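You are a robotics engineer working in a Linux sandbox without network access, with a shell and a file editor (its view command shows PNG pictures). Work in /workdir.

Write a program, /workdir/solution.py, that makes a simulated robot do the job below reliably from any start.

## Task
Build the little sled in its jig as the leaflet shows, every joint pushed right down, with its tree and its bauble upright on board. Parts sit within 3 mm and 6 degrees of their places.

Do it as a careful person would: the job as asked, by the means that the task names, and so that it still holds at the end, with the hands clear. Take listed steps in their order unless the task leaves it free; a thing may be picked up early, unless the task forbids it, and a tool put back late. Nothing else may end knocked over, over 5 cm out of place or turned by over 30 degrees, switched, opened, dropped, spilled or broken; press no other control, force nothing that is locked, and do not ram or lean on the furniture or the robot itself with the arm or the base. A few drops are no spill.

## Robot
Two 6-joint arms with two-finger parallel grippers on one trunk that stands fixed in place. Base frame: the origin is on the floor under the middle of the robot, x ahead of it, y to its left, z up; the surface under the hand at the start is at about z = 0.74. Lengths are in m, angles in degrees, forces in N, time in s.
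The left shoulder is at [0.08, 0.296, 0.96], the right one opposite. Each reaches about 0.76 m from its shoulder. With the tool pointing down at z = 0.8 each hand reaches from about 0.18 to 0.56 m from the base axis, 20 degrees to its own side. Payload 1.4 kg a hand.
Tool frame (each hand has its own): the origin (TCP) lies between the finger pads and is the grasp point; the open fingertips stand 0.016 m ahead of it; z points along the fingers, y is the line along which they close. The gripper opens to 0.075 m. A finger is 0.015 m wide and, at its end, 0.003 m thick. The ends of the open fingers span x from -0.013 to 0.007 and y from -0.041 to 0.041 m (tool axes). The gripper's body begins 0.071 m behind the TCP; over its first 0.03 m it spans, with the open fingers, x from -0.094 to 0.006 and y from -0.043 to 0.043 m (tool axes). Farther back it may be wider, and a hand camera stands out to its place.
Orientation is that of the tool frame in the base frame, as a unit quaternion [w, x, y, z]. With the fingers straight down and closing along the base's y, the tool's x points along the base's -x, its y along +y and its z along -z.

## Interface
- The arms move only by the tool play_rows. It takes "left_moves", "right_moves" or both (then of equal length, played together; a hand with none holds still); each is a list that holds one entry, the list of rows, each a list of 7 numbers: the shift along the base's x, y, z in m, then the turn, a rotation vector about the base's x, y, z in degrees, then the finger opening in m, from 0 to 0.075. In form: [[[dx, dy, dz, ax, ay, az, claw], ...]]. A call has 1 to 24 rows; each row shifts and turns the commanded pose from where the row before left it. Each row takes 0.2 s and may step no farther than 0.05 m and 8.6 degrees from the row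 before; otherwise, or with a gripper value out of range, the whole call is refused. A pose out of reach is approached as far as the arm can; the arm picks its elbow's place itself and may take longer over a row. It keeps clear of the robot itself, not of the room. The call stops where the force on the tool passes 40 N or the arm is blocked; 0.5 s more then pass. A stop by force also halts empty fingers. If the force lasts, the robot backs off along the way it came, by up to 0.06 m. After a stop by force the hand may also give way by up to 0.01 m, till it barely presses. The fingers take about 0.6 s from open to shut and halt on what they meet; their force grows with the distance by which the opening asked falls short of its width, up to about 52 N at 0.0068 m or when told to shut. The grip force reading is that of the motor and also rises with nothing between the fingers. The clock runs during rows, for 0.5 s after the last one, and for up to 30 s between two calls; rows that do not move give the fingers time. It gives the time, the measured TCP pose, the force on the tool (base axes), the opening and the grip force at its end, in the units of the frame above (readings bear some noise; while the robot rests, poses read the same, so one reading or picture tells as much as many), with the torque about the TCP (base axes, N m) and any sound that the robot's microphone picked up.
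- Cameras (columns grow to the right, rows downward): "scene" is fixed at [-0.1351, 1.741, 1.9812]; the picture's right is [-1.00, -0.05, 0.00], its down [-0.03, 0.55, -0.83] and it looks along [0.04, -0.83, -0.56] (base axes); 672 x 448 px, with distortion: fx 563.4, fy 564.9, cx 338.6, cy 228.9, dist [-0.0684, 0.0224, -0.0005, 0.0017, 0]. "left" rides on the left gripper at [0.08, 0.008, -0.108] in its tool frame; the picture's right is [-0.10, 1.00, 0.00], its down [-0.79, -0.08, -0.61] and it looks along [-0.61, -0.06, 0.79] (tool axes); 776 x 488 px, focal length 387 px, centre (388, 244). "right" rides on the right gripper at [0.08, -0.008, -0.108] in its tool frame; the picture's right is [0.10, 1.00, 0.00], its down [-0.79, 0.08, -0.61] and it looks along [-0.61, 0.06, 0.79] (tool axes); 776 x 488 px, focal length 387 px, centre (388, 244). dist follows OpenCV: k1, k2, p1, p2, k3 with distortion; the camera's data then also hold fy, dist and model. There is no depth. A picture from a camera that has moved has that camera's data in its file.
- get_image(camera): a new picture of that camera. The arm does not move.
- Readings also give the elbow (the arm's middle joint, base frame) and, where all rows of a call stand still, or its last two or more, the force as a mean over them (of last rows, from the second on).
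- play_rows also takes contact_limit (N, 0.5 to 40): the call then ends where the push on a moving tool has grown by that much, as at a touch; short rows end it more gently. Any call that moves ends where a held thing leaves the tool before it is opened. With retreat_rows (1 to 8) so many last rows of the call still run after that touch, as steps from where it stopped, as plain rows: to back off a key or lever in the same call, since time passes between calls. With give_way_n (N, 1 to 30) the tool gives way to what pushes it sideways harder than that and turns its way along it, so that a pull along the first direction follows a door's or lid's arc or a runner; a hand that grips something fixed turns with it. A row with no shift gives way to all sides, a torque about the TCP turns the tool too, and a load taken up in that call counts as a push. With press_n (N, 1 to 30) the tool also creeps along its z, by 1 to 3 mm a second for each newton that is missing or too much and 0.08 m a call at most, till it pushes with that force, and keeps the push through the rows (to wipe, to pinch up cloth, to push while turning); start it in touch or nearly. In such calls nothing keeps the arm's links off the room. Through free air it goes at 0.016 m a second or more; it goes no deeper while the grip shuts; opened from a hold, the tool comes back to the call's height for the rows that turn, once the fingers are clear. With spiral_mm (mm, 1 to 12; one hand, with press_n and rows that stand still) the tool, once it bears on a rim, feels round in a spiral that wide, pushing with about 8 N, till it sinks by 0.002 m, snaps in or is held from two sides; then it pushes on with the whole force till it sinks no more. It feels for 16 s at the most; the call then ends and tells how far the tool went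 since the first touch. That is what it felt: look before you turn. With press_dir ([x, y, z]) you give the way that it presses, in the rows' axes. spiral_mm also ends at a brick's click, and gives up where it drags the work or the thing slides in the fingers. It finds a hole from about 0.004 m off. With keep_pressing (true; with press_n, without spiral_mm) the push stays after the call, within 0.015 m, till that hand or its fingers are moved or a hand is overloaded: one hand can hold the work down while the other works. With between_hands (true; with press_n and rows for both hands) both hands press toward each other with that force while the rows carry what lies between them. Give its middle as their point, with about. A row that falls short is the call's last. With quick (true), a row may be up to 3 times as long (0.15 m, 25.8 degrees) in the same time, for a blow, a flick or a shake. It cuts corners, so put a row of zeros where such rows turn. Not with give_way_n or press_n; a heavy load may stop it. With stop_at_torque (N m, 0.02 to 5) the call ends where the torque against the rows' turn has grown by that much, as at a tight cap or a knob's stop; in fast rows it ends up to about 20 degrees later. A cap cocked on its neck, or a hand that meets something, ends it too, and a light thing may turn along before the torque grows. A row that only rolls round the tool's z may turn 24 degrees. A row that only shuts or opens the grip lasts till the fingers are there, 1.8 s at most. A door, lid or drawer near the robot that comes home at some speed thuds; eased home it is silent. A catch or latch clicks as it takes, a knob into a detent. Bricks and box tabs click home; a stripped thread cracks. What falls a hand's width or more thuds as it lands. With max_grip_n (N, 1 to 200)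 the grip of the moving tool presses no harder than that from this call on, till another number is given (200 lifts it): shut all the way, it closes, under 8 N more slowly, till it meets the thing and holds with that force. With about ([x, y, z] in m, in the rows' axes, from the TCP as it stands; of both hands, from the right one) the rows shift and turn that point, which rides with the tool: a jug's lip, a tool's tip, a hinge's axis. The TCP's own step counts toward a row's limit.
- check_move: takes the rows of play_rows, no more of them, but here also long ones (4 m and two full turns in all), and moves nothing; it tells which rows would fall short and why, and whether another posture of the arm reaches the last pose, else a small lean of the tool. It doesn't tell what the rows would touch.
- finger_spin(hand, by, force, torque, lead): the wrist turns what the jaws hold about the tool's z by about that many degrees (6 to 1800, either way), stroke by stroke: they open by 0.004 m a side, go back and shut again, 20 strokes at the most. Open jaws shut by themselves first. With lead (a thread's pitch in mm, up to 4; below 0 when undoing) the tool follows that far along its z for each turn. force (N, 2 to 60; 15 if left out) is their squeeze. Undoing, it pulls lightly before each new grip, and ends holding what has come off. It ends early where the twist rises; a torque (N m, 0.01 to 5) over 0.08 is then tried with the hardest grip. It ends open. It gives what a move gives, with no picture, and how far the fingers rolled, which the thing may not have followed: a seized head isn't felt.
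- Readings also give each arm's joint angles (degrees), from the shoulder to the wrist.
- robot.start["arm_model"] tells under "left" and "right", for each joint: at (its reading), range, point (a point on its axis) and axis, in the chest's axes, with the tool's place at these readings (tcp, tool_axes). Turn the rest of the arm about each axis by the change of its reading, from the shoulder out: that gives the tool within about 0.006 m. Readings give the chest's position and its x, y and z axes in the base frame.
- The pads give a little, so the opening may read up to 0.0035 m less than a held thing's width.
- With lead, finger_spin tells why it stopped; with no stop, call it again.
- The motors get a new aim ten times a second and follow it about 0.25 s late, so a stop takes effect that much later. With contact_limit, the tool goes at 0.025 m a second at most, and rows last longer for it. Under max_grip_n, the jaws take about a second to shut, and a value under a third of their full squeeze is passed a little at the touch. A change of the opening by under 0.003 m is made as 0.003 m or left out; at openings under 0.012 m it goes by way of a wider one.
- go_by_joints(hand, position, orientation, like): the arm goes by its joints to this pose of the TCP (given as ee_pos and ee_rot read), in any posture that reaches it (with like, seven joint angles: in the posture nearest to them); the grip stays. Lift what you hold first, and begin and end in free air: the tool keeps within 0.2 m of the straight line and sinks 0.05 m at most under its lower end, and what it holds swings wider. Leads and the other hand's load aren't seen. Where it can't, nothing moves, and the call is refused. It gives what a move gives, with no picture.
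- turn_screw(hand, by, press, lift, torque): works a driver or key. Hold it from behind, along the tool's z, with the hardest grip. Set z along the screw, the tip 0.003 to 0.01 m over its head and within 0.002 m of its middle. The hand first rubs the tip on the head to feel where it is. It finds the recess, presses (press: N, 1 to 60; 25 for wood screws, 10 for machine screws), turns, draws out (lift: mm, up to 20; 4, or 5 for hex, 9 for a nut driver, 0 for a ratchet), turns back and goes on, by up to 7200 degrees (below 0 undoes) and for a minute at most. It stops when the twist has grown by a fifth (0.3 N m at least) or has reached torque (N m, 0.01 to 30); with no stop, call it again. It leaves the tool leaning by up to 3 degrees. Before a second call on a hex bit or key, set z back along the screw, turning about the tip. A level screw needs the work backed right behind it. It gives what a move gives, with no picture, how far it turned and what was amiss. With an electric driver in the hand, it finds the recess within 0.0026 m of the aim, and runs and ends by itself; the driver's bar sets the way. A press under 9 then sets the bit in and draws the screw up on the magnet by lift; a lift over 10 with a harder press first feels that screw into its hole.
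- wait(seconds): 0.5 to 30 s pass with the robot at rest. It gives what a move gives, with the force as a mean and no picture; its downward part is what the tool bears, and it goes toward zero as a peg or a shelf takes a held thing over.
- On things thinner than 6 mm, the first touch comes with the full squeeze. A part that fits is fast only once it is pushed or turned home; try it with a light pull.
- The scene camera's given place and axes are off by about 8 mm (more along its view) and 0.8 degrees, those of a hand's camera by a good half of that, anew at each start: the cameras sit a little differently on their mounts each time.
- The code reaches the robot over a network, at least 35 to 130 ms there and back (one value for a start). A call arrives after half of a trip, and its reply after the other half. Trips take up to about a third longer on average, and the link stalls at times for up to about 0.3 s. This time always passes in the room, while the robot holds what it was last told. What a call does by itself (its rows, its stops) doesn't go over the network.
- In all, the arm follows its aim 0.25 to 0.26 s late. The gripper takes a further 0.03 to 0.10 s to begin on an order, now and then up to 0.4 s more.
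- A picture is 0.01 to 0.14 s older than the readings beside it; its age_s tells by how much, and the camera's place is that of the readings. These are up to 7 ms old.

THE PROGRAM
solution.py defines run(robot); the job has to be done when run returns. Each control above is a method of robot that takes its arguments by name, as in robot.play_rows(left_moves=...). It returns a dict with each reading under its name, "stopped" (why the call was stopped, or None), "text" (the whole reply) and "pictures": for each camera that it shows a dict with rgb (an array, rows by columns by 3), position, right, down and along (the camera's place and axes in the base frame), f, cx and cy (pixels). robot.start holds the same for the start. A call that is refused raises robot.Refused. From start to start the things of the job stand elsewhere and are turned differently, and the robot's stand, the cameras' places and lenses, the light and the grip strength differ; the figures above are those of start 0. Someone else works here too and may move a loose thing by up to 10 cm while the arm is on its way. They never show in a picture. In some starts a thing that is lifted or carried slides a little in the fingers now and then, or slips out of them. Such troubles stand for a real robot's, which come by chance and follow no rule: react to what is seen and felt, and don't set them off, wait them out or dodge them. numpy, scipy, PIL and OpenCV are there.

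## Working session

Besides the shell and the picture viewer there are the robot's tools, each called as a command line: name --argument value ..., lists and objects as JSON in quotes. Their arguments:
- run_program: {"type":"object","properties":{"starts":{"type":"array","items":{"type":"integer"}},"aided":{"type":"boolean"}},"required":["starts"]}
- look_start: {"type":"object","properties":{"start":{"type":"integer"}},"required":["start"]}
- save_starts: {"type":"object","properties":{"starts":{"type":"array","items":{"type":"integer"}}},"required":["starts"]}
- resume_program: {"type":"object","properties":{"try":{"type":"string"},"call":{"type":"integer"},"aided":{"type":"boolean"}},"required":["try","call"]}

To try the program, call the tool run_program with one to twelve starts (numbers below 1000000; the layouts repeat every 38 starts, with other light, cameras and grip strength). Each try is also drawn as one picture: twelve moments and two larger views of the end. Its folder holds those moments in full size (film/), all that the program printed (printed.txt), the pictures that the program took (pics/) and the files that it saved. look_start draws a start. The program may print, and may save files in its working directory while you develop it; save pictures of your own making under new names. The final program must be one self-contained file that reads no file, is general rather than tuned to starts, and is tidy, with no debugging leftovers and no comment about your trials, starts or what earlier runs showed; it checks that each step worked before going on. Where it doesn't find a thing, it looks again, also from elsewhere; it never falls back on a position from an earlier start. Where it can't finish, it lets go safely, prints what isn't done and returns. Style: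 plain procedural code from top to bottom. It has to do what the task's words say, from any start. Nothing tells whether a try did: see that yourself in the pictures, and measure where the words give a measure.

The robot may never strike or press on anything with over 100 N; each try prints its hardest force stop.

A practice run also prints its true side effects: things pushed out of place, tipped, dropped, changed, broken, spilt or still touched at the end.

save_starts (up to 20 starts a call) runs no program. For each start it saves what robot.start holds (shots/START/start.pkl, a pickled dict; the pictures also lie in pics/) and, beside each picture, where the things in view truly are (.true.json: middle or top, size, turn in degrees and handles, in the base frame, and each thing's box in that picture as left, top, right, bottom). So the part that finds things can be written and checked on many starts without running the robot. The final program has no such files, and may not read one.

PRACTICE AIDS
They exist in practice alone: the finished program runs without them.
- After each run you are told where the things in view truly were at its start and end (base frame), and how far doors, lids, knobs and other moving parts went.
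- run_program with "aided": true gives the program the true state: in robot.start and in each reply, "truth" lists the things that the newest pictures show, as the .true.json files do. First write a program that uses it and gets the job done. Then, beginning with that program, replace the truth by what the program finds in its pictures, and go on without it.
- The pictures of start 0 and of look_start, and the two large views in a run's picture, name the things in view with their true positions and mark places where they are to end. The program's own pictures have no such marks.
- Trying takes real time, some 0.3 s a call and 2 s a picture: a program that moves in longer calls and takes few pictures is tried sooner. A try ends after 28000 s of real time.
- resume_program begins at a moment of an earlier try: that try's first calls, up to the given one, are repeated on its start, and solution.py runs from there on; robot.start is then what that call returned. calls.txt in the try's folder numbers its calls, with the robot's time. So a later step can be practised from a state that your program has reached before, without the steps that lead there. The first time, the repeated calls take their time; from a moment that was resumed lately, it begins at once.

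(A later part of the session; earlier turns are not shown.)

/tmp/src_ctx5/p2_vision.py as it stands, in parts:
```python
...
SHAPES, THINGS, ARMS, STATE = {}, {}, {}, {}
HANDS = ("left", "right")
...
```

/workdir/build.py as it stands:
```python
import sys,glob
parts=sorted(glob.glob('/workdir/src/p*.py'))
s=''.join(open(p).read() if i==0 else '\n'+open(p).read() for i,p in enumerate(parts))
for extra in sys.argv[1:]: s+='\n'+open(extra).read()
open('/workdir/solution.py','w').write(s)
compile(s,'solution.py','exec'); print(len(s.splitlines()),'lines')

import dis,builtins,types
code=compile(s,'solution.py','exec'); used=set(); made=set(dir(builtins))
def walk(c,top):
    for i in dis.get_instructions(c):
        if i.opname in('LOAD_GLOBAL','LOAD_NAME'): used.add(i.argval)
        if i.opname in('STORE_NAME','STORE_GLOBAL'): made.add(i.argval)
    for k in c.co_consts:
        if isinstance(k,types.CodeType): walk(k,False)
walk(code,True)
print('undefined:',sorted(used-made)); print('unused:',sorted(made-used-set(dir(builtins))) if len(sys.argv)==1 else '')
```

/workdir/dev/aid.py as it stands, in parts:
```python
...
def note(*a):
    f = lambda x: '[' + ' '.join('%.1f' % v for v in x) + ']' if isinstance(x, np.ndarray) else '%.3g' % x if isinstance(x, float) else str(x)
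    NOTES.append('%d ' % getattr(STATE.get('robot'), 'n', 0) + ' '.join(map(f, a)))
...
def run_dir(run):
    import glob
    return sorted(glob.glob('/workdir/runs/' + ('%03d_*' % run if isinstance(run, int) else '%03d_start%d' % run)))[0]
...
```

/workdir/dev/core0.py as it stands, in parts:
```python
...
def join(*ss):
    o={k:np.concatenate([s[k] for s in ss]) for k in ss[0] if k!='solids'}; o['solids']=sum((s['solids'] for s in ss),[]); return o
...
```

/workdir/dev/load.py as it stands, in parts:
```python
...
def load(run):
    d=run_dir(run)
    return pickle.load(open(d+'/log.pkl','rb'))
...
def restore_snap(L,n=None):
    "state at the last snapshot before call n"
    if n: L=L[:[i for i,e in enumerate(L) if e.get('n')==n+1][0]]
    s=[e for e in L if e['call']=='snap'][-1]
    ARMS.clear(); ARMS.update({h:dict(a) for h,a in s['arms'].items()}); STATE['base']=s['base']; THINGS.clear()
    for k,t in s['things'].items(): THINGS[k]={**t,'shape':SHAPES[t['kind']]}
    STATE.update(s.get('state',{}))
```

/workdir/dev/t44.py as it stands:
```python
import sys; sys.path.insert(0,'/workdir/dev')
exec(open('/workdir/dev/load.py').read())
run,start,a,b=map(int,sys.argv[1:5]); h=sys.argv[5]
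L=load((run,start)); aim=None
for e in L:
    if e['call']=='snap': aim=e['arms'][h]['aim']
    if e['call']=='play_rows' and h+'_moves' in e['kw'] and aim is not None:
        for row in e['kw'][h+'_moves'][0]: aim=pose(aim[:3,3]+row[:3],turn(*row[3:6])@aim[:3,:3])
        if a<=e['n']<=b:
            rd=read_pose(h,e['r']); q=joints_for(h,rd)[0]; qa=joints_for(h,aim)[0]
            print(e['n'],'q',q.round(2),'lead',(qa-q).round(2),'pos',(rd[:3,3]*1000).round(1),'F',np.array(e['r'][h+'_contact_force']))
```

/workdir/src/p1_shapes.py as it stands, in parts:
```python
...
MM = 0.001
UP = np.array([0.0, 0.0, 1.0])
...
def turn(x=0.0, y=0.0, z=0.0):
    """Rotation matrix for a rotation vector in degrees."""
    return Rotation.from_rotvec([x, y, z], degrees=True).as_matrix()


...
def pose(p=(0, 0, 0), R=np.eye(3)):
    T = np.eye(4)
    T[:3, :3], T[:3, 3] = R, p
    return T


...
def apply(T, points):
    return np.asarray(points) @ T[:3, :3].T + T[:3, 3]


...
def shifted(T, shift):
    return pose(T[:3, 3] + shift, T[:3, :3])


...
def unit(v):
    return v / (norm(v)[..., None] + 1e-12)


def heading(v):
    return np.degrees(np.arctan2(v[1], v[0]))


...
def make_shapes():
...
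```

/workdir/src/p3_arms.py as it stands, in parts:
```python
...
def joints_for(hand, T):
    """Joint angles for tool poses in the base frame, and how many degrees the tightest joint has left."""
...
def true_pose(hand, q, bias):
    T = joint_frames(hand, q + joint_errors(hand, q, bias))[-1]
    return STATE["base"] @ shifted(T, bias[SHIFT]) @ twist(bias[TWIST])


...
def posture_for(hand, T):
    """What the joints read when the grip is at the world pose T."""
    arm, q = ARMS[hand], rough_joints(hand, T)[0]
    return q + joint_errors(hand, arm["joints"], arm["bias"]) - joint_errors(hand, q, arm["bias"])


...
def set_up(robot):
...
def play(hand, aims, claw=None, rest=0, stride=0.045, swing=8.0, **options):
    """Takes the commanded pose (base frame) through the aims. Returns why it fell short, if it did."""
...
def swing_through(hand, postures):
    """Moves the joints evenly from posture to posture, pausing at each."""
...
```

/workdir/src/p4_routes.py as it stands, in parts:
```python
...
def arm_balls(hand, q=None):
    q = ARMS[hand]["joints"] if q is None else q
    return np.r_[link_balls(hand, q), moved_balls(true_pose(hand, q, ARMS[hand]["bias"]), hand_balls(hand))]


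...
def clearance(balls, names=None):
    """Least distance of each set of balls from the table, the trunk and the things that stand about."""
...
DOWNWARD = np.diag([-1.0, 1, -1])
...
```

```bash
cd /workdir && python3 dev/t44.py 43 15 196 222 left | cut -c1-150; python3 dev/t44.py 43 2 471 494 left | cut -c1-150; cat > dev/t50.py <<'E'
exec(open('/workdir/dev/load.py').read())
L=load((45,0))
C=[e for e in L if e['call']=='play_rows']
for i in range(0,144,6):
    P=np.array([c['r']['left_ee_pos'] for c in C[i:i+6]])*1000
    print(i//6%2, (P[1:]-P[-1]).round(1).tolist()[:4], P[-1].round(0), C[i]['r']['text'][:0])
E
python3 dev/t50.py
```

```text
196 q [  11.12   78.95  -67.61   72.84   -9.69 -103.58] lead [ 0.06  4.28 -8.37  4.48  0.04  0.41] pos [627.7 340.1 792.7] F [-1.2  0.1  0.3]
197 q [  11.23   80.13  -68.72   73.59   -9.7  -102.87] lead [ 0.01  0.66 -1.86  0.93  0.01  0.02] pos [624.9 340.5 786.6] F [ 0.7 -0.6  0.4]
198 q [  11.18   82.93  -76.24   77.2    -9.8  -102.92] lead [-0.04 -0.49  1.34 -0.69  0.06 -0.27] pos [629.6 340.7 795.3] F [-0.6  0.2  0.4]
199 q [  11.09   82.13  -72.99   75.76   -9.8  -103.51] lead [-0.   -0.89  1.56 -0.96  0.08  0.13] pos [626.7 339.3 787.7] F [ 0.2 -0.3 -0.2]
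200 q [  11.13   83.91  -76.24   77.34   -9.8  -103.17] lead [ 0.03 -3.01  5.01 -2.77  0.09  0.11] pos [626.6 339.6 786. ] F [-0.2 -0.3  0. ]
201 q [  11.13   79.    -67.55   72.75   -9.69 -103.37] lead [ 0.03 -0.46  0.08 -0.16 -0.02  0.38] pos [627.6 340.1 792.1] F [ 1.7 -0.6 -0.4]
202 q [  11.2    81.36  -69.72   72.86   -9.8  -102.9 ] lead [-0.06 -0.84  1.42 -0.89 -0.09  0.16] pos [627.9 340.5 780.4] F [ 3.5  0.9 -0.1]
203 q [  11.12   80.3   -67.04   71.44   -9.8  -102.98] lead [-0.08 -0.53  0.27 -0.25 -0.11 -0.06] pos [626.6 339.5 778. ] F [ 4.8  1.7 -1.2]
204 q [  11.13   79.44  -65.24   70.4    -9.8  -102.97] lead [-0.11  0.98 -2.95  1.68 -0.14 -0.14] pos [626.3 339.5 777.8] F [ 5.7  1.9 -0.7]
205 q [  11.05   80.33  -68.76   72.34   -9.81 -102.95] lead [-0.06  1.41 -2.71  1.62 -0.17 -0.25] pos [629.6 339.3 785.8] F [-3.9 -1.1  0.7]
206 q [  11.14   81.27  -67.81   71.94   -9.8  -103.06] lead [-0.05  0.82 -1.94  1.02 -0.2  -0.25] pos [624.6 339.3 772.3] F [-1.1  0.1  0.9]
207 q [  11.15   80.82  -68.94   72.41  -10.1  -103.15] lead [-0.11  0.31 -1.44  0.78  0.05 -0.18] pos [628.7 339.4 782.3] F [ 1.6  0.4 -0.1]
208 q [  11.22   80.57  -65.72   69.66  -10.   -103.18] lead [-0.24  0.16 -0.91  0.51  0.22 -0.09] pos [627.7 340.2 770.2] F [-4.7 -1.2  0.2]
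209 q [  10.97   80.46  -65.14   69.38  -10.   -103.33] lead [-0.11  0.34 -1.69  0.96  0.36  0.14] pos [627.1 337.6 768.5] F [ 0.6 -0.4 -0.3]
210 q [  11.09   81.13  -67.5    70.46   -9.7  -103.01] lead [-0.04 -0.17 -0.23  0.29  0.21  0.05] pos [629.6 340.  772.8] F [ 3.8  1.4 -0.5]
211 q [  11.09   80.24  -65.07   69.32   -9.7  -103.01] lead [-0.05  0.3  -0.92  0.59 -0.08  0.01] pos [627.3 339.6 769.8] F [-2.  -0.2  0.4]
213 q [  11.16   80.56  -66.13   69.96   -9.7  -103.34] lead [ 0.04 -1.39  2.56 -1.59 -0.08 -0.08] pos [628.2 340.5 771.7] F [-0.7 -0.8  0.6]
215 q [  11.3    79.23  -63.54   68.21   -9.8  -103.2 ] lead [-0.01 -1.6   3.05 -1.83  0.04 -0.27] pos [628.8 341.7 772.6] F [-0.4 -0.4 -0.4]
216 q [  11.25   78.75  -61.27   67.03   -9.8  -103.55] lead [-0.05 -1.28  1.21 -0.85  0.21 -0.07] pos [625.9 340.7 766.6] F [ 1.7 -0.2 -0.4]
217 q [  11.16   78.14  -61.32   67.17   -9.6  -103.54] lead [-0.01  0.37 -1.31  0.54  0.11  0.19] pos [627.5 340.7 772.3] F [-0.3 -1.   0.6]
218 q [  11.22   78.87  -63.45   67.87   -9.69 -103.18] lead [ 0.01  0.7  -1.18  0.81  0.01 -0.01] pos [630.9 341.7 775.7] F [-1.1 -0.6 -0.1]
219 q [  11.25   79.38  -62.4    68.11   -9.7  -103.35] lead [-0.04  0.48 -1.43  0.8   0.02 -0.03] pos [624.1 340.6 765.5] F [ 0.1 -0.3 -1. ]
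220 q [  11.31   79.62  -64.74   69.22   -9.7  -103.39] lead [-0.17 -0.25 -0.01 -0.27  0.03  0.03] pos [628.5 342.1 774.2] F [-6.1 -1.8  1. ]
221 q [  11.27   79.27  -63.83   68.86   -9.6  -103.43] lead [ 0.04  0.36 -0.92  0.37 -0.1   0.04] pos [627.4 341.8 773.1] F [-0.2  0.4 -0.6]
222 q [  11.33   79.02  -63.65   68.73   -9.6  -103.27] lead [-0.02  0.6  -1.09  0.49 -0.1  -0.12] pos [627.8 342.4 774.6] F [-1.  -0.7  0.3]
471 q [-58.56  66.72 -46.92  62.71   9.51 -48.86] lead [-0.26 -1.33  1.98 -1.12  0.24 -0.02] pos [ 324.9 -143.3  792.6] F [ 1.3 -1.3 -0.4]
472 q [-58.52  65.99 -44.05  60.77   9.5  -48.52] lead [-0.37 -0.8   0.57 -0.12  0.42  0.05] pos [ 323.5 -140.   786.4] F [ 1.2 -1.4  0.2]
473 q [-58.67  66.15 -44.93  61.38   9.8  -48.27] lead [-0.3   0.02 -0.4   0.45  0.39 -0.12] pos [ 323.7 -141.1  788.8] F [-0.3  0.8 -0.1]
474 q [-58.55  67.86 -46.27  61.01   9.91 -48.35] lead [-0.19 -0.47  1.46 -0.7   0.34 -0.2 ] pos [ 326.4 -142.8  779.9] F [ 2.2 -4.8  0.1]
475 q [-58.62  67.92 -44.63  60.42  10.   -48.62] lead [-0.17 -1.01  1.64 -1.04  0.25 -0.01] pos [ 323.1 -138.3  772.3] F [0.8 0.6 0.2]
476 q [-58.59  67.27 -43.64  59.38   9.9  -48.09] lead [-0.18 -1.04  0.81 -0.3   0.31 -0.32] pos [ 324.  -139.3  773.6] F [-4.1  5.   0.3]
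477 q [-58.55  67.41 -46.12  61.09   9.99 -48.45] lead [-0.23 -1.2   1.95 -1.07  0.29 -0.25] pos [ 326.8 -143.   783.1] F [ 0.   0.6 -0.7]
478 q [-58.59  67.16 -43.97  59.71  10.1  -48.49] lead [-0.21 -1.08  1.53 -0.77  0.21 -0.2 ] pos [ 324.7 -139.8  775.9] F [-0.5 -0.2 -0.2]
479 q [-58.65  67.73 -42.86  57.92  10.19 -48.45] lead [-0.15 -0.1   0.71 -0.23  0.09 -0.21] pos [ 324.6 -140.   766.2] F [-0.4  1.  -0.4]
481 q [-58.64  68.4  -44.28  58.79   9.81 -48.64] lead [-0.21 -0.46  0.98 -0.53  0.12  0.01] pos [ 324.3 -141.8  766.6] F [ 0.9 -0.5 -0.7]
482 q [-58.69  68.34 -44.09  58.85  10.   -48.29] lead [-0.2  -0.79  1.53 -0.93  0.03 -0.07] pos [ 323.9 -140.6  766.3] F [-1.8  1.   0.1]
483 q [-58.65  68.22 -43.43  58.12   9.81 -48.35] lead [-0.24 -1.03  1.34 -0.62  0.07 -0.1 ] pos [ 323.8 -140.9  764.5] F [ 0.8 -1.5  0. ]
484 q [-58.68  68.22 -44.93  59.31   9.9  -48.28] lead [-0.24 -1.31  2.01 -1.21  0.12 -0.2 ] pos [ 325.1 -143.   771. ] F [ 0.6 -0.2 -1. ]
485 q [-58.63  67.38 -41.81  57.24   9.9  -48.34] lead [-0.28 -0.75  0.36 -0.12  0.15 -0.24] pos [ 323.3 -139.2  764.7] F [ 0.8 -1.5 -0.8]
486 q [-58.63  68.29 -45.49  59.7    9.9  -48.33] lead [-0.3  -0.73  2.05 -1.27  0.21 -0.29] pos [ 326.  -143.5  772.8] F [ 0.2  0.3 -0.1]
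488 q [-58.68  67.99 -42.85  57.86   9.9  -48.28] lead [-0.29 -0.69  1.11 -0.48  0.18 -0.5 ] pos [ 323.3 -139.9  764. ] F [-1.8  3.6  1.2]
489 q [-58.61  68.14 -44.42  59.17   9.8  -48.71] lead [-0.34 -0.84  1.03 -0.61  0.25 -0.28] pos [ 324.5 -141.6  769.4] F [-0.2 -0.2  0.1]
490 q [-58.74  68.07 -44.23  58.97  10.1  -48.44] lead [-0.24 -0.89  1.3  -0.78  0.02 -0.17] pos [ 324.4 -141.7  769.2] F [ 1.4 -1.4  0.1]
491 q [-58.6   67.74 -43.62  58.68   9.9  -48.5 ] lead [-0.12 -0.62  1.02 -0.73 -0.04 -0.15] pos [ 324.5 -140.8  769.4] F [0.  1.7 0.7]
492 q [-58.55  68.39 -45.07  59.19   9.91 -48.55] lead [-0.19 -0.62  1.7  -1.23 -0.06 -0.09] pos [ 326.5 -143.1  770.1] F [-0.5  1.   0.7]
493 q [-58.57  68.08 -43.05  57.77   9.8  -48.37] lead [-0.22 -0.59  0.97 -0.26  0.03 -0.21] pos [ 324.4 -140.6  764.1] F [-0.2 -2.3  0.2]
494 q [-58.46  68.45 -44.26  58.5    9.8  -48.26] lead [-0.11 -0.37  1.21 -0.73  0.   -0.11] pos [ 326.2 -141.5  766.1] F [0.4 0.6 0.2]
0 [[1.4, -0.2, 0.3], [0.4, 0.3, -0.8], [0.0, 0.7, -0.3], [0.3, 0.5, -0.3]] [350. 100. 860.] 
1 [[-0.2, -0.4, 1.9], [-0.9, 0.9, -2.8], [-1.1, 0.7, -2.8], [-1.0, 0.7, -2.8]] [353. 100. 862.] 
0 [[1.2, -0.4, 3.5], [-0.3, -0.1, 0.2], [-0.1, -0.1, 0.1], [0.0, 0.0, 0.0]] [349. 101. 860.] 
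1 [[0.9, -1.0, 5.4], [-1.1, -0.4, -1.5], [-0.5, -0.9, -0.7], [0.0, -0.7, -0.2]] [354. 103. 860.] 
0 [[0.1, -0.5, -0.3], [1.4, -0.1, 0.2], [0.8, -1.0, -0.4], [0.1, -0.3, -0.9]] [497. 147. 859.] 
1 [[-0.9, 0.7, 2.6], [-1.1, 0.3, -0.4], [-0.4, 0.0, 0.4], [0.5, -0.2, 2.3]] [499. 150. 860.] 
0 [[-1.0, 0.6, 0.7], [1.0, -0.6, 2.7], [-2.2, 0.4, -4.1], [-0.9, 0.0, -2.1]] [494. 149. 861.] 
1 [[-0.1, -0.1, 5.3], [-1.0, 0.6, -0.5], [-1.3, -0.1, -0.7], [-1.2, -0.1, -0.7]] [497. 148. 860.] 
0 [[0.2, -1.5, 4.1], [-6.2, 0.7, -19.9], [0.3, -0.7, -1.1], [-2.9, -0.7, -6.0]] [580.  99. 865.] 
1 [[0.7, 0.4, 9.2], [-1.2, 1.8, -5.0], [-0.2, 0.5, -0.1], [-0.7, 0.8, -4.0]] [582. 103. 862.] 
0 [[-2.7, 1.9, -8.0], [-0.2, -0.2, -3.1], [-3.7, 1.5, -6.8], [0.3, -0.3, -1.2]] [581. 104. 864.] 
1 [[0.8, 0.5, 6.4], [1.8, 0.2, 1.9], [-0.3, -0.8, -2.4], [-0.7, -0.3, -4.7]] [578. 100. 862.] 
0 [[-0.6, 0.9, 3.8], [2.2, -0.7, 3.5], [-0.3, 0.2, -5.4], [1.2, -0.8, 5.3]] [597. 300. 850.] 
1 [[2.3, 0.3, 10.4], [2.9, 0.1, 3.4], [0.5, -0.2, 1.7], [1.4, 0.3, 2.1]] [596. 297. 850.] 
0 [[1.1, 0.3, 13.5], [2.3, 0.2, 13.8], [-1.3, 0.1, 5.8], [4.1, 0.0, 20.3]] [595. 300. 838.] 
1 [[1.2, -0.7, 6.3], [-0.9, -0.3, -3.0], [2.4, -0.8, -0.3], [-1.7, -0.7, -7.0]] [598. 300. 855.] 
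0 [[1.6, -0.2, 0.3], [1.1, -0.6, 0.3], [1.8, -0.4, 3.0], [1.5, -1.5, 2.8]] [ 328. -138.  858.] 
1 [[-2.2, 2.1, -2.5], [-0.6, -1.1, 2.0], [0.2, 0.1, -0.1], [0.0, 0.0, 0.0]] [ 331. -139.  860.] 
0 [[0.9, -1.5, -0.7], [1.3, -0.7, -1.1], [1.1, -0.8, -1.7], [1.9, -2.2, 3.3]] [ 327. -139.  860.] 
1 [[-0.3, -0.4, 5.4], [-0.5, -0.4, 4.8], [0.4, -0.9, 5.2], [0.9, -2.7, 5.4]] [ 332. -135.  857.] 
0 [[2.0, -0.2, 4.4], [1.4, -0.8, 2.3], [1.4, -0.8, 2.3], [1.3, -1.5, 1.6]] [445. 305. 858.] 
1 [[-1.4, 0.3, 1.4], [-0.7, 0.1, -0.9], [-0.8, 0.2, -0.8], [0.0, 0.1, 0.1]] [455. 302. 860.] 
0 [[0.1, 0.2, 1.8], [-0.2, -0.4, -2.1], [0.1, -0.7, -0.3], [0.0, 0.6, -1.8]] [451. 299. 861.] 
1 [[0.8, -0.5, 3.4], [-0.2, -0.3, -1.8], [-0.3, -0.3, -1.7], [-0.4, -0.5, -1.6]] [455. 307. 861.] 
```

```bash
cd /workdir && cat > exp/e27.py <<'E'
def go(robot):
    set_up(robot); STATE['built']={}; h='left'; arm=ARMS[h]
    for x,y,pitch in ((0.58,0.1,20),(0.45,0.15,5)):
        T=STATE['base']@pose((x,y,0.82),turn(z=heading((x-.06,y-.3)))@turn(y=-pitch)@DOWNWARD)
        swing_through(h,[posture_for(h,T)]); out=unit(np.array([x-.06,y-.3,0])); side=np.cross(UP,out); B=np.array([out,side,UP])
        note('at',arm['joints'])
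        for name,d in (('z',UP),('r',out)):
          for rows in (1,6):
            res=[]
            for s in (2,2,2,-2,-2,-2,-2,2,-2,2):
                p=arm['read'][:3,3].copy()
                play(h,[shifted(arm['aim'],d*s*MM)],stride=0.00201/rows,rest=1)
                res.append((B@(arm['read'][:3,3]-p)/MM)[[0,2]])
            note(name,rows,*res)
E
python3 build.py dev/aid.py exp/e27.py
```

```text
1962 lines
undefined: []
unused: 
```

run_program --starts '[0]'

```text
start 0: the program ran to its end; ended at 123 s after 82 calls; force stops 0; side effects: none; picture: runs/046_start0/film.png
truly, at the start (base frame, m): sled runner middle [0.454, 0.29, 0.778], turned -87.0 degrees; sled runner middle [0.457, 0.245, 0.778], turned -87.0 degrees; cross bearer middle [0.328, 0.129, 0.756], turned -152.0 degrees; cross bearer middle [0.649, 0.284, 0.756], turned 66.0 degrees; backrest middle [0.524, 0.376, 0.784], turned -87.0 degrees; narrow slat middle [0.444, -0.049, 0.756], turned -96.0 degrees; narrow slat middle [0.431, -0.169, 0.756], turned -96.0 degrees; wide slat middle [0.438, -0.109, 0.756], turned -96.0 degrees; tow bar middle [0.672, -0.061, 0.748], turned -69.0 degrees; small bauble middle [0.634, -0.077, 0.772], turned 40.0 degrees; mini yarn tree middle [0.567, -0.213, 0.75], turned 5.0 degrees; green mailer left front ear middle [0.355, -0.413, 0.741], turned to -0.0 degrees (shut 90.0, open 0.0); green mailer front wall middle [0.353, -0.53, 0.741], turned to -0.0 degrees (shut 90.0, open 0.0); slotted rack middle [0.462, 0.331, 0.745], turned -87.0 degrees; green mailer left outer wall middle [0.425, -0.395, 0.741], turned to -0.0 degrees (shut 90.0, open 0.0); green mailer left wall top middle [0.425, -0.36, 0.741], turned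 to -0.0 degrees (shut 90.0, open 0.0)
truly, at the end (base frame, m): sled runner middle [0.454, 0.29, 0.778], turned -87.0 degrees; sled runner middle [0.457, 0.245, 0.778], turned -87.0 degrees; cross bearer middle [0.328, 0.129, 0.756], turned -152.0 degrees; cross bearer middle [0.649, 0.284, 0.756], turned 66.0 degrees; backrest middle [0.524, 0.376, 0.784], turned -87.0 degrees; narrow slat middle [0.444, -0.049, 0.756], turned -96.0 degrees; narrow slat middle [0.431, -0.169, 0.756], turned -96.0 degrees; wide slat middle [0.438, -0.109, 0.756], turned -96.0 degrees; tow bar middle [0.672, -0.061, 0.748], turned -69.0 degrees; small bauble middle [0.634, -0.077, 0.772], turned 40.0 degrees; mini yarn tree middle [0.567, -0.213, 0.75], turned 5.0 degrees; slotted rack middle [0.462, 0.331, 0.745], turned -87.0 degrees; slat rest middle [0.438, -0.109, 0.746], turned -96.0 degrees; ornament rack middle [0.574, -0.082, 0.748], turned -86.0 degrees; green mailer left front ear middle [0.355, -0.413, 0.741], turned to -0.0 degrees (shut 90.0, open 0.0); green mailer front wall middle [0.353, -0.53, 0.741], turned to -0.0 degrees (shut 90.0, open 0.0)
truly, parts that move: green mailer left front ear turns from 90 (shut) to 0 (open) degrees: -0 at the start, -0 to -0 on the way, -0 at the end; green mailer front wall turns from 90 (shut) to 0 (open) degrees: -0 at the start, -0 to -0 on the way, -0 at the end; green mailer left outer wall turns from 90 (shut) to 0 (open) degrees: -0 at the start, -0 to -0 on the way, -0 at the end; green mailer left wall top turns from 90 (shut) to 0 (open) degrees: -0 at the start, -0 to -0 on the way, -0 at the end
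```

```bash
cd /workdir && cat runs/046_start0/notes.txt
```

```text
1 at [-21.0 67.1 -53.2 56.1 0.2 0.0]
11 z 1 [1.2 2.4] [-0.5 0.8] [1.7 3.9] [-0.4 -1.8] [-1.7 -5.6] [-0.3 -2.6] [0.4 -0.1] [0.1 1.3] [0.4 -1.3] [-0.3 0.0]
21 z 6 [-0.1 1.4] [0.2 2.4] [0.4 3.1] [-1.2 -3.8] [-0.4 -3.2] [0.9 1.5] [0.2 -0.8] [0.7 1.4] [-0.9 -2.7] [0.7 2.1]
31 r 1 [2.9 1.8] [1.9 0.5] [2.3 -0.7] [-5.3 -5.6] [-1.3 0.4] [-2.6 -0.7] [-1.1 0.5] [4.5 7.4] [-3.6 -6.0] [2.7 3.5]
41 r 6 [1.3 1.6] [2.4 -0.1] [2.4 -0.4] [-3.8 -5.8] [-2.3 -0.4] [-1.8 -0.6] [-2.1 0.5] [4.0 6.4] [-4.3 -6.1] [3.7 5.6]
42 at [-21.2 44.5 -10.5 51.2 0.2 0.1]
52 z 1 [-0.1 0.8] [-0.4 3.3] [-0.6 1.0] [0.4 0.0] [0.8 -0.1] [1.2 -0.9] [-1.2 -2.3] [-0.6 0.2] [0.6 -0.4] [-0.5 0.4]
62 z 6 [-0.3 -0.1] [-0.1 1.9] [-0.0 0.7] [0.1 0.0] [-0.0 -0.8] [0.6 -1.0] [0.3 -1.2] [-0.3 0.6] [0.4 -0.2] [-0.7 -0.4]
72 r 1 [3.0 1.6] [1.8 0.0] [2.4 0.1] [-2.3 -1.6] [-3.3 -2.6] [-2.0 0.7] [-2.1 -0.4] [2.0 1.7] [-1.7 -1.8] [1.9 1.8]
82 r 6 [2.3 1.4] [1.9 0.9] [2.2 -0.7] [-1.8 -1.3] [-3.0 -2.4] [-2.0 0.0] [-2.2 0.5] [1.2 0.6] [-0.4 0.1] [1.7 1.0]
```

```bash
cd /workdir && cat > dev/t51.py <<'E'
exec(open('/workdir/dev/load.py').read())
L=load((43,2)); h='left'; prev=None
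for e in L:
    if e['call']=='play_rows' and h+'_moves' in e['kw']:
        r=e['r']; q=np.array(r[h+'_joint angles']); p=np.array(r[h+'_ee_pos'])*1000
        if 481<=e['n']<=494:
            rows=np.array(e['kw'][h+'_moves'][0]); out=unit(np.r_[p[:2]-(60,300),0]); B=np.array([out,np.cross(UP,out),UP])
            print(e['n'],len(rows),'cmd',(B@rows[:,:3].sum(0)*1000).round(1),(B@rows[:,3:6].sum(0)).round(2),'got',(B@(p-prev[1])).round(1),(q-prev[0]).round(1), round(r['time_s']-prev[2],2))
        prev=q,p,r['time_s']
print([e for e in L if e.get('n')==486][0]['r']['text'][:600])
E
python3 dev/t51.py
```

```text
481 2 cmd [ 2.4 -1.5  2.3] [-0.35 -0.27 -0.12] got [ 1.4 -1.2  0.4] [-0.1  0.7  0.  -1.4  0.8 -0.4  0.1] 1.3
482 2 cmd [-1.1  0.   0.2] [ 0.14  0.05 -0.3 ] got [-1.2  0.3 -0.3] [ 0.1  0.   0.  -0.1  0.3  0.2 -0.3] 1.0
483 2 cmd [ 0.6 -0.5  1.1] [-0.16 -0.32  0.06] got [ 0.2 -0.2 -1.8] [-0.1 -0.2  0.   0.8 -0.8 -0.2  0. ] 1.1
484 2 cmd [2.6 0.2 6. ] [ 0.14 -0.51  0.02] got [2.5 0.  6.5] [ 0.1 -0.1  0.  -1.1  0.9  0.1  0. ] 1.0
485 2 cmd [-2.3  0.2 -4. ] [0.03 0.19 0.1 ] got [-4.2  0.4 -6.3] [-0.1 -0.6  0.   2.5 -1.7  0.   0. ] 1.1
486 2 cmd [1.5 0.  0.6] [0.05 0.25 0.03] got [5.1 0.1 8.1] [ 0.   0.7  0.  -3.2  2.2  0.   0. ] 1.1
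488 2 cmd [-3.3 -0.6 -5.1] [-0.06  0.36  0.12] got [-4.5 -0.5 -8.8] [ 0.1 -0.2  0.   2.5 -1.8  0.   0. ] 1.3
489 2 cmd [3.5 0.  7.1] [-0.04 -0.5   0.22] got [2.1 0.2 5.4] [-0.1  0.1  0.  -1.5  1.3 -0.1  0.4] 1.1
490 2 cmd [-0.5  0.1 -0.9] [ 0.12  0.02 -0.4 ] got [ 0.  -0.1 -0.2] [ 0.1 -0.1  0.   0.2 -0.2  0.3 -0.3] 1.1
491 2 cmd [-0.4  1.4 -0.9] [-0.27  0.03  0.26] got [-0.7  0.5  0.2] [-0.1 -0.2  0.   0.3 -0.1 -0.2  0.1] 1.0
492 2 cmd [ 1.7 -0.2 -2.3] [-0.01 -0.11 -0.03] got [3.  0.5 0.7] [-0.1  0.6  0.  -1.2  0.3  0.   0. ] 1.1
493 2 cmd [-3.8 -0.5 -3.1] [-0.01  0.57 -0.11] got [-3.2 -0.5 -6. ] [ 0.1 -0.4  0.   2.2 -1.5 -0.1 -0.1] 1.0
494 4 cmd [ 1.8  2.  -0.9] [-0.01 -0.08  0.01] got [1.7 1.1 2. ] [-0.1  0.4  0.  -1.4  0.9  0.  -0.1] 1.5
time_s: 558.3
left_ee_pos: [0.326, -0.1435, 0.7728]
left_ee_rot: [0.108, 0.084, 0.991, -0.001]
left_contact_force: [0.2, 0.3, -0.1]
left_torque: [-0.01, -0.01, -0.03]
left_width: 0.0309
left_finger_force: 0.0
left_joint angles: [58.6, 68.2, 0.0, 44.7, 59.6, 99.9, 48.3]
left_elbow: [0.198, 0.0738, 1.058]
right_ee_pos: [0.299, -0.4167, 0.9972]
right_ee_rot: [0.067, 0.221, 0.973, -0.007]
right_contact_force: [1.2, -0.4, 0.7]
right_torque: [0.02, -0.04, 0.02]
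right_width: 0.012
right_finger_force: 0.1
right_joint angles: [-26.6, 1.2, 0.0, 98.6, 72.4, 88.9, -0.8]
right_elbow: [0.083, -0.3109, 1.224
```

```bash
cd /workdir && python3 dev/n.py 43 8 412 520 215 | cut -c1-215; grep " sled " runs/043_start8/notes.txt | tail -5 | sed 's/ r[12]([^)]*)//g' | cut -c1-330; ls runs/043_start8/*.jpg | xargs -n1 basename | tr '\n' ' '
```

```text
412 sled r2(-0.3 0.0 -0.1 -2.9 0.1 -0.1|0.8) r1(0.0 0.1 -0.2 -2.3 -0.0 -0.1|0.8) b2(0.4 2.2 1.7 -1.7 -0.1 1.3|0.7) b1(-0.3 1.8 0.2 -0.1 0.2 -0.0|0.8)
412 wide slat plan ('left', True, '1.3', '32') [-0.9 0.0 73.0 -0.0 -5.0 0.0]
413 travel left no way
417 pick wide slat 0.90/305 [0.2 -0.1 0.4 -0.2 0.2 -0.0] [-0.5 0.1 46.5 0.4 -0.2 0.0]
421 pick wide slat 0.92/314 [0.3 -0.1 0.5 -0.3 0.2 0.1] [-0.9 0.0 18.6 0.2 -0.0 -0.4]
434 pick wide slat 0.92/314 [0.3 -0.1 0.4 -0.3 0.2 0.0] [1.5 0.1 0.0 0.2 -0.1 -0.0]
437 pick wide slat 0.93/315 [0.3 -0.1 0.3 -0.4 0.2 0.1] [0.2 0.7 -0.1 0.1 -0.0 0.0]
438 width 0.031 49.6
445 over wide slat 0.93/543 slid [1.1 0.0 -1.4 -0.0 0.1 0.0] miss [-3.3 0.4 22.9 -0.0 -0.2 -0.1]
451 over wide slat 0.91/540 slid [-0.0 -0.0 0.1 -0.1 0.0 0.0] miss [-0.7 0.3 -0.9 -0.1 0.0 -0.1]
456 over wide slat 0.92/540 slid [0.0 0.0 -0.0 -0.1 0.0 0.0] miss [0.6 1.0 0.4 0.5 -0.2 0.2]
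462 over wide slat 0.91/540 slid [0.0 -0.0 0.0 -0.0 -0.0 -0.0] miss [-0.3 -0.2 -0.5 -0.0 -0.1 -0.1]
466 down [-0.2 -0.2 9.2 -0.2 0.2 0.0]
468 feel [0.0 0.0 1.5] [-0.3 -1.3 9.1] [-0.2 0.2 -0.1] [0.1 -0.0 0.1] [0.2 0.8 1.0] [0.0 0.4 1.2] 0.93
471 feel [0.0 0.0 1.5] [-0.7 -0.4 8.3] [-0.1 -0.4 0.0] [0.1 0.0 -0.7] [0.4 1.4 1.3] [-0.0 0.8 0.9] 0.92
474 feel [0.1 -0.0 2.7] [-0.9 0.4 4.8] [0.5 -0.1 0.0] [-0.1 0.0 -1.8] [0.9 2.4 1.4] [-0.3 1.4 0.4] 0.92
476 drive [0.0 0.0 0.0] 1 [-0.7 2.0 4.8] [0.5 -0.2 0.7] [-0.1 0.0 -1.8] [1.0 2.6 1.2] [-0.3 1.4 0.4] 0.92
479 drive [0.2 -0.5 -2.0] 1 [-0.7 2.0 4.6] [0.6 -0.1 0.7] [-0.1 0.0 -1.7] [1.0 2.5 1.1] [-0.3 1.4 0.4] 0.92
482 drive [0.4 -0.8 -3.5] 1 [-0.7 1.9 4.1] [0.4 -0.1 0.8] [-0.2 -0.1 -1.7] [1.0 2.5 1.1] [-0.3 1.4 0.4] 0.91
485 drive [0.6 -1.2 -5.2] 1 [-0.6 1.8 3.6] [0.5 -0.1 0.7] [-0.2 -0.2 -1.5] [0.8 2.4 1.1] [-0.3 1.3 0.4] 0.88
488 drive [0.8 -1.3 -7.1] 1 [-0.4 1.2 2.4] [0.3 -0.3 0.6] [-0.2 -0.3 -0.8] [0.6 1.8 0.8] [-0.3 1.0 0.6] 0.87
491 drive [0.6 -0.9 -7.1] 1 [-0.4 0.9 1.7] [0.1 -0.4 0.5] [-0.2 -0.1 -0.2] [0.2 1.3 0.9] [-0.2 0.8 0.8] 0.87
494 drive [0.8 -0.6 -9.3] 1 [-0.3 0.8 1.6] [0.1 -0.4 0.5] [-0.2 -0.1 -0.1] [0.1 1.1 1.1] [-0.2 0.8 0.7] 0.87
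497 drive [1.0 -0.6 -11.8] 1 [-0.3 0.6 1.5] [0.2 -0.2 0.4] [-0.2 -0.1 0.1] [-0.1 0.9 1.1] [-0.1 0.7 0.8] 0.87
500 drive [1.1 -0.5 -14.6] 1 [-0.2 0.5 1.4] [0.1 -0.2 0.3] [-0.2 -0.2 0.2] [-0.2 0.7 1.1] [-0.1 0.7 0.7] 0.88
503 drive [1.3 -0.4 -17.9] 1 [-0.1 0.5 0.7] [0.3 0.2 0.2] [-0.2 -0.1 0.2] [-0.1 0.6 0.3] [-0.0 0.6 0.5] 0.88
506 drive [1.3 -0.4 -21.6] 1 [0.1 0.7 0.2] [0.4 0.1 0.1] [-0.2 -0.1 -0.1] [-0.1 0.8 -0.0] [0.1 0.8 0.2] 0.87
509 drive [1.0 -0.5 -22.0] 1 [0.2 0.8 0.1] [0.3 0.1 0.1] [-0.2 -0.1 -0.2] [-0.1 0.9 0.0] [0.2 0.8 0.1] 0.87
517 sled r2(-0.0 0.0 0.1 -1.9 -0.0 -0.1|0.9) r1(-0.1 0.0 -0.1 -0.6 0.1 -0.0|0.7) b2(-0.1 0.8 0.3 -0.4 0.2 -0.1|0.8) b1(0.3 0.7 0.4 0.1 -0.1 -0.1|0.7) wt(0.1 0.7 0.5 0.6 0.0 0.2|0.9)
517 narrow slat 1 plan ('left', True, '1.6', '20') [-0.9 -42.0 73.0 -0.0 -5.0 0.0]
518 travel left no way
623 sled b2(-0.1 0.5 0.1 -0.2 -0.8 -0.2|0.8) b1(0.1 0.3 0.7 0.6 -0.2 -0.1|0.7) wt(-0.4 0.0 1.0 1.1 0.3 0.2|0.9) n1(-0.6 0.3 0.4 0.5 -0.1 0.1|0.8)
721 sled b2(-0.1 1.1 0.4 -0.6 -1.0 0.3|0.7) b1(0.1 1.0 0.0 0.2 -0.3 -0.0|0.8) wt(-0.5 1.1 0.6 0.5 -0.5 0.1|0.9) n1(-0.6 1.3 0.7 0.4 -0.8 0.1|0.9) n2(0.1 1.0 0.2 0.1 0.2 0.1|0.9)
856 sled b2(0.1 3.3 0.1 -0.3 -0.4 0.5|0.5) b1(0.4 2.3 0.6 -1.4 -0.5 0.1|0.8) wt(-0.3 3.5 1.9 -0.8 -1.2 0.5|0.9) n1(-0.2 3.8 4.6 -0.8 -0.5 0.3|0.8) n2(-0.2 3.3 0.2 -0.9 0.6 0.1|0.9) bt(0.3 2.2 -0.1 -0.2 -0.3 -0.2|0.8)
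986 sled b2(0.9 1.1 0.1 0.4 -0.2 0.1|0.4) b1(-0.4 -0.5 0.7 1.2 -0.3 -0.1|0.8) wt(-0.9 -0.3 1.3 1.3 -0.3 0.5|0.9) n1(-0.6 -0.4 0.4 0.8 -0.5 0.3|0.8) n2(-0.7 -0.7 2.0 0.1 0.6 0.3|0.8) bt(0.7 0.3 -0.1 0.5 0.2 0.1|0.5) tr(-0.4 0.9 -0.4 -0.8 -0.1 -0.2|0.8)
1130 sled b2(-0.5 1.1 0.1 -0.6 -0.7 0.3|0.8) b1(-0.4 1.0 0.2 0.0 -1.3 0.1|0.8) wt(-1.7 -1.1 1.7 0.8 -1.2 -2.0|0.4) n1(-1.1 1.2 1.1 0.7 -0.4 0.3|0.8) n2(-1.2 1.2 0.8 0.4 0.8 0.2|0.9) bt(-0.5 1.0 0.7 1.1 -1.0 -0.1|0.8) tr(-0.7 1.5 1.0 -1.9 -0.1 -0.2|0.9) te(-1.7 0.9 0.3 0.3 -0.1 -0.0|0.4)
backrest_end.jpg backrest_in.jpg backrest_over.jpg bearer_1_end.jpg bearer_1_in.jpg bearer_1_over.jpg bearer_2_end.jpg bearer_2_in.jpg bearer_2_over.jpg narrow_slat_1_end.jpg narrow_slat_1_in.jpg narrow_slat_1_over.jpg narrow_slat_2_end.jpg narrow_slat_2_in.jpg narrow_slat_2_over.jpg runner_1_end.jpg runner_1_in.jpg runner_1_over.jpg runner_2_end.jpg runner_2_in.jpg runner_2_over.jpg tow_bar_end.jpg tow_bar_in.jpg tow_bar_over.jpg tree_end.jpg tree_in.jpg tree_over.jpg wide_slat_end.jpg wide_slat_in.jpg wide_slat_over.jpg 
```

```bash
cd /workdir && python3 - <<'E'
import cv2,numpy as np
d='runs/043_start8/'
ims=[cv2.imread(d+n+'.jpg') for n in ('narrow_slat_2_end','backrest_end','tow_bar_end','tree_over')]
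print([i.shape for i in ims])
W=max(i.shape[1] for i in ims)
ims=[np.pad(i[100:440],((0,0),(0,W-i.shape[1]),(0,0))) for i in ims]
cv2.imwrite('/tmp/a.png',np.vstack(ims))
E
```

```text
[(488, 1552, 3), (488, 1552, 3), (488, 1552, 3), (488, 1552, 3)]
```

View /tmp/a.png

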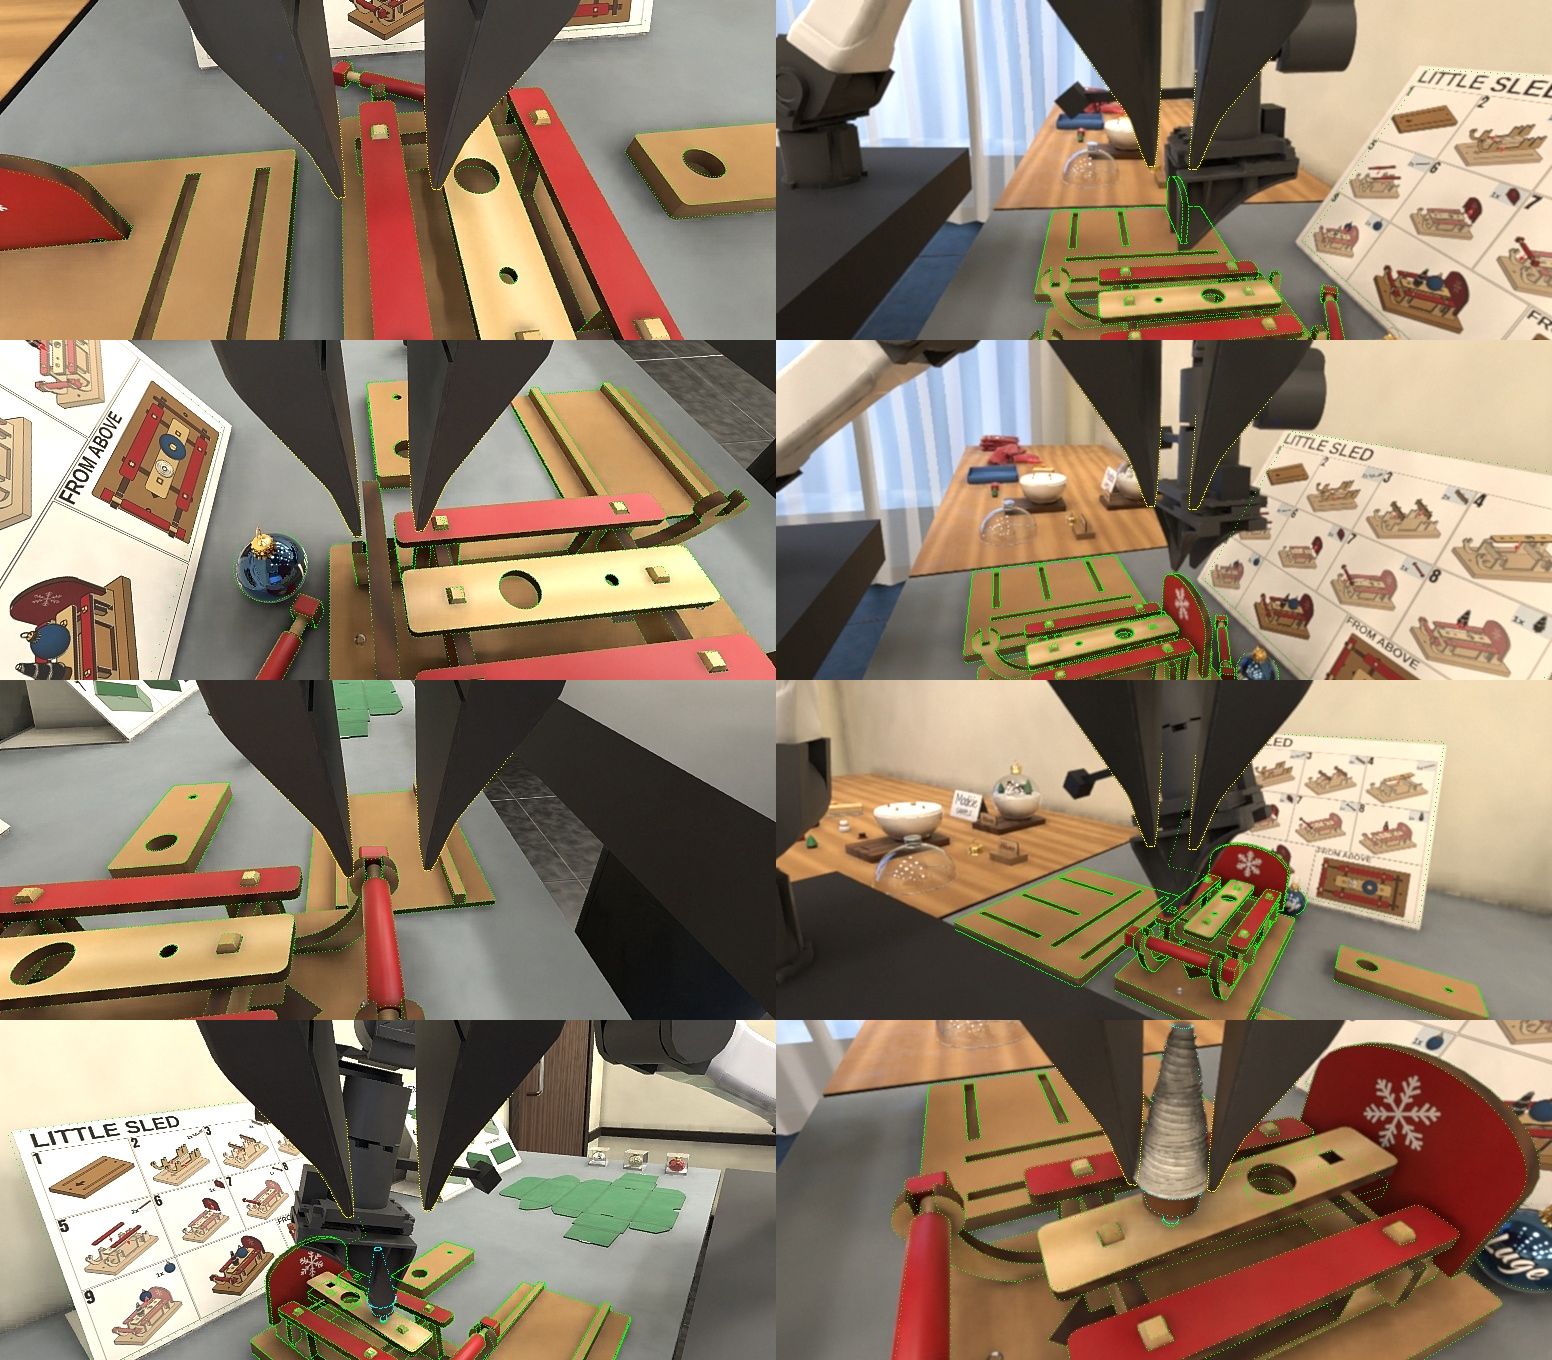

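```bash
cd /workdir && python3 dev/n.py 43 8 986 1040 200 | grep -v " sled " | cut -c1-200; cat > dev/t52.py <<'E'
exec(open('/workdir/dev/load.py').read())
L=load((43,8))
for e in L:
    if e['call']=='snap': base=e['base']
    if e['call']=='play_rows' and 983<=e['n']<=1035:
        h='left' if 'left_moves' in e['kw'] else 'right'; r=e['r']
        print(e['n'],h[0],len(e['kw'][h+'_moves'][0]),(apply(base,np.array(r[h+'_ee_pos']))*1000).round(0),r[h+'_contact_force'],r['stopped'], [l for l in r['text'].split('\n') if 'sound' in l or 'heard' in l], end=' | ')
E
python3 dev/t52.py | cut -c1-3500
```

```text
986 tree plan ('right', True, '2.1', '28') [-29.0 -1.8 88.6 10.5 -18.1 59.4]
990 pick tree 0.67/139 [0.5 -1.0 0.0 -0.7 0.2 -0.3] [2.1 0.3 47.4 0.7 -0.7 0.2]
996 pick tree 0.54/144 [0.5 -0.6 0.0 -0.8 0.4 -0.3] [-0.1 -0.9 20.2 0.2 -0.1 -0.2]
1010 pick tree 0.57/127 [0.3 -0.9 0.1 -1.2 0.6 -0.2] [0.0 0.0 0.6 0.4 -0.3 -0.0]
1011 width 0.0261 28.9
1013 travel right no way
1020 over tree 0.65/147 slid [-2.0 -0.4 -0.1 0.0 -3.0 0.1] miss [-0.4 -4.0 10.7 1.9 -1.0 0.2]
1028 over tree 0.65/140 slid [-0.5 0.2 0.1 -0.4 -0.8 0.1] miss [-3.2 -5.0 0.8 0.0 0.5 0.3]
1034 over tree 0.69/138 slid [0.0 0.0 0.1 -0.1 0.0 0.0] miss [-0.9 -0.8 -1.1 0.1 0.2 -0.1]
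987 r 1 [-293.  -75.  247.] [0.5, -1.4, 0.3] None [] | 988 r 24 [ -38. -293.  291.] [-3.9, -0.4, -2.2] None [] | 989 r 14 [  19. -367.   79.] [1.6, 0.6, 0.1] None [] | 991 r 3 [  17. -369.   51.] [-0.7, -0.1, 0.8] None [] | 992 r 2 [  17. -369.   51.] [-0.3, 0.1, -0.1] None [] | 993 r 2 [  15. -367.   50.] [1.1, -0.6, 0.1] None [] | 994 r 2 [  15. -368.   51.] [0.2, -0.6, -1.1] None [] | 995 r 2 [  16. -368.   52.] [-0.1, -0.1, -0.1] None [] | 997 r 2 [  15. -368.   52.] [0.0, -0.3, -0.7] None [] | 998 r 2 [  16. -366.   52.] [0.4, -0.5, 0.0] None [] | 999 r 2 [  18. -366.   42.] [0.1, -1.4, 0.4] None [] | 1000 r 2 [  17. -367.   42.] [0.1, -0.1, -0.3] None [] | 1001 r 2 [  15. -367.   40.] [0.9, -0.3, -0.3] None [] | 1002 r 2 [  15. -367.   41.] [-0.5, -0.3, -1.2] None [] | 1003 r 2 [  17. -367.   42.] [0.3, -0.8, -0.9] None [] | 1004 r 2 [  18. -367.   32.] [-1.2, -0.6, 0.9] None [] | 1005 r 2 [  16. -368.   30.] [-0.1, 0.6, 0.2] None [] | 1006 r 2 [  16. -367.   30.] [0.0, 0.5, -0.2] None [] | 1007 r 2 [  16. -368.   30.] [-0.6, 0.4, 0.5] None [] | 1008 r 2 [  16. -366.   30.] [0.9, -1.0, -0.9] None [] | 1009 r 2 [  16. -367.   32.] [0.3, 0.8, 0.0] None [] | 1011 r 7 [  16. -367.   33.] [0.2, 0.0, 0.3] None [] | 1012 r 2 [  14. -368.   39.] [-0.1, 0.9, 0.2] None [] | 1013 r 3 [  15. -368.   74.] [1.1, 0.1, -1.4] None [] | 1014 l 24 [-108.  290.  261.] [-0.1, -1.1, -1.3] None [] | 1015 l 1 [-108.  290.  261.] [-1.0, -0.2, -0.4] None [] | 1016 r 24 [-49. -33. 123.] [3.8, 4.3, 0.6] None [] | 1017 r 4 [-28.  -8. 115.] [0.7, 1.1, 0.1] None [] | 1018 l 17 [-179.  141.  276.] [0.2, 0.6, 0.2] None [] | 1021 r 2 [-27.  -4. 110.] [-0.7, -1.5, -0.7] None [] | 1022 r 2 [-29.  -5. 104.] [-1.6, -1.7, 0.1] None [] | 1023 r 2 [-27.  -4. 103.] [3.7, 6.0, 0.1] None [] | 1024 r 2 [-29.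  -3. 102.] [2.0, 1.1, 0.7] None [] | 1025 r 2 [-28.  -4. 103.] [0.0, 0.2, -0.8] None [] | 1026 r 2 [-31.  -7. 105.] [-1.1, -1.7, 0.0] None [] | 1029 r 2 [-28.  -1. 108.] [1.2, 1.8, 0.1] None [] | 1030 r 2 [-29.  -2. 104.] [0.6, 0.7, -0.4] None [] | 1031 r 2 [-29.  -2. 104.] [0.9, 1.3, 0.6] None [] | 1032 r 2 [-29.  -3. 104.] [-0.7, 0.4, 0.5] None [] | 1035 r 2 [-27.  -3. 106.] [-0.8, -1.5, -0.9] None [] | 
```

```bash
cd /workdir && cat > dev/t53.py <<'E'
exec(open('/workdir/dev/load.py').read())
L=load((43,8)); restore_snap(L,1019)
snaps=[e for e in L[:[i for i,e in enumerate(L) if e.get('n')==1011][0]] if e['call']=='snap'][-1]
aim={h:snaps['arms'][h]['aim'] for h in HANDS}
for e in L:
    if e['call']=='play_rows' and 1011<=e['n']<=1018:
        h='left' if 'left_moves' in e['kw'] else 'right'; out=[]
        for row in e['kw'][h+'_moves'][0]:
            A=aim[h]; aim[h]=pose(A[:3,3]+row[:3],turn(*row[3:6])@A[:3,:3])
            q=joints_for(h,aim[h])[0]; b=arm_balls(h,q)[9:]
            T=true_pose(h,q,ARMS[h]['bias'])
            out.append('%s%.0f'%((T[:3,3]*1000).round().astype(int),clearance(b,list(STATE['built']))*1000))
        if e['n']>=1014: print(e['n'],h,' '.join(out[:7] if e['n']==1014 else out[-9:]))
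E
python3 dev/t53.py
```

```text
1014 left [-110   17  129]30 [-103   28  134]30 [-97  40 139]30 [-91  51 145]30 [-87  64 150]30 [-82  76 156]30 [-79  88 161]30
1015 left [-113  288  260]30
1016 right [  -1 -148  178]30 [ -14 -122  169]30 [-30 -97 160]30 [-49 -74 150]30 [-69 -52 140]30 [-69 -52 140]30 [-63 -44 135]30 [-56 -35 131]26 [-49 -27 128]24
1017 right [-43 -18 125]22 [-36 -10 123]20 [-30  -2 121]18 [-30  -2 121]18
1018 left [-151  189  275]30 [-155  181  275]30 [-159  174  275]30 [-164  166  274]30 [-168  159  273]30 [-172  151  273]30 [-177  144  271]30 [-181  137  270]30 [-181  137  270]30
```

```bash
cd /workdir && cat > exp/e28.py <<'E'
def go(robot):
    L=pickle.load(open(run_dir((43,8))+'/log.pkl','rb')); STATE['robot']=robot
    SHAPES.update(make_shapes()); STATE['base']=np.eye(4); last=None
    for e in L:
        if 987<=e.get('n',0)<=1020:
            r=getattr(robot,e['call'])(**e['kw'])
            if e['call']=='get_image' and e['n']<1019: continue
            t=robot.get_image(camera='scene')['truth']; t=t['things'] if isinstance(t,dict) else t
            w=[(np.array(x['centre'])*1000,x['yaw']) for x in t if x['name']=='wide slat']
            note(e['n'],*(w[0] if w else ()))
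E
python3 build.py dev/aid.py exp/e28.py
```

```text
1958 lines
undefined: []
unused: 
```

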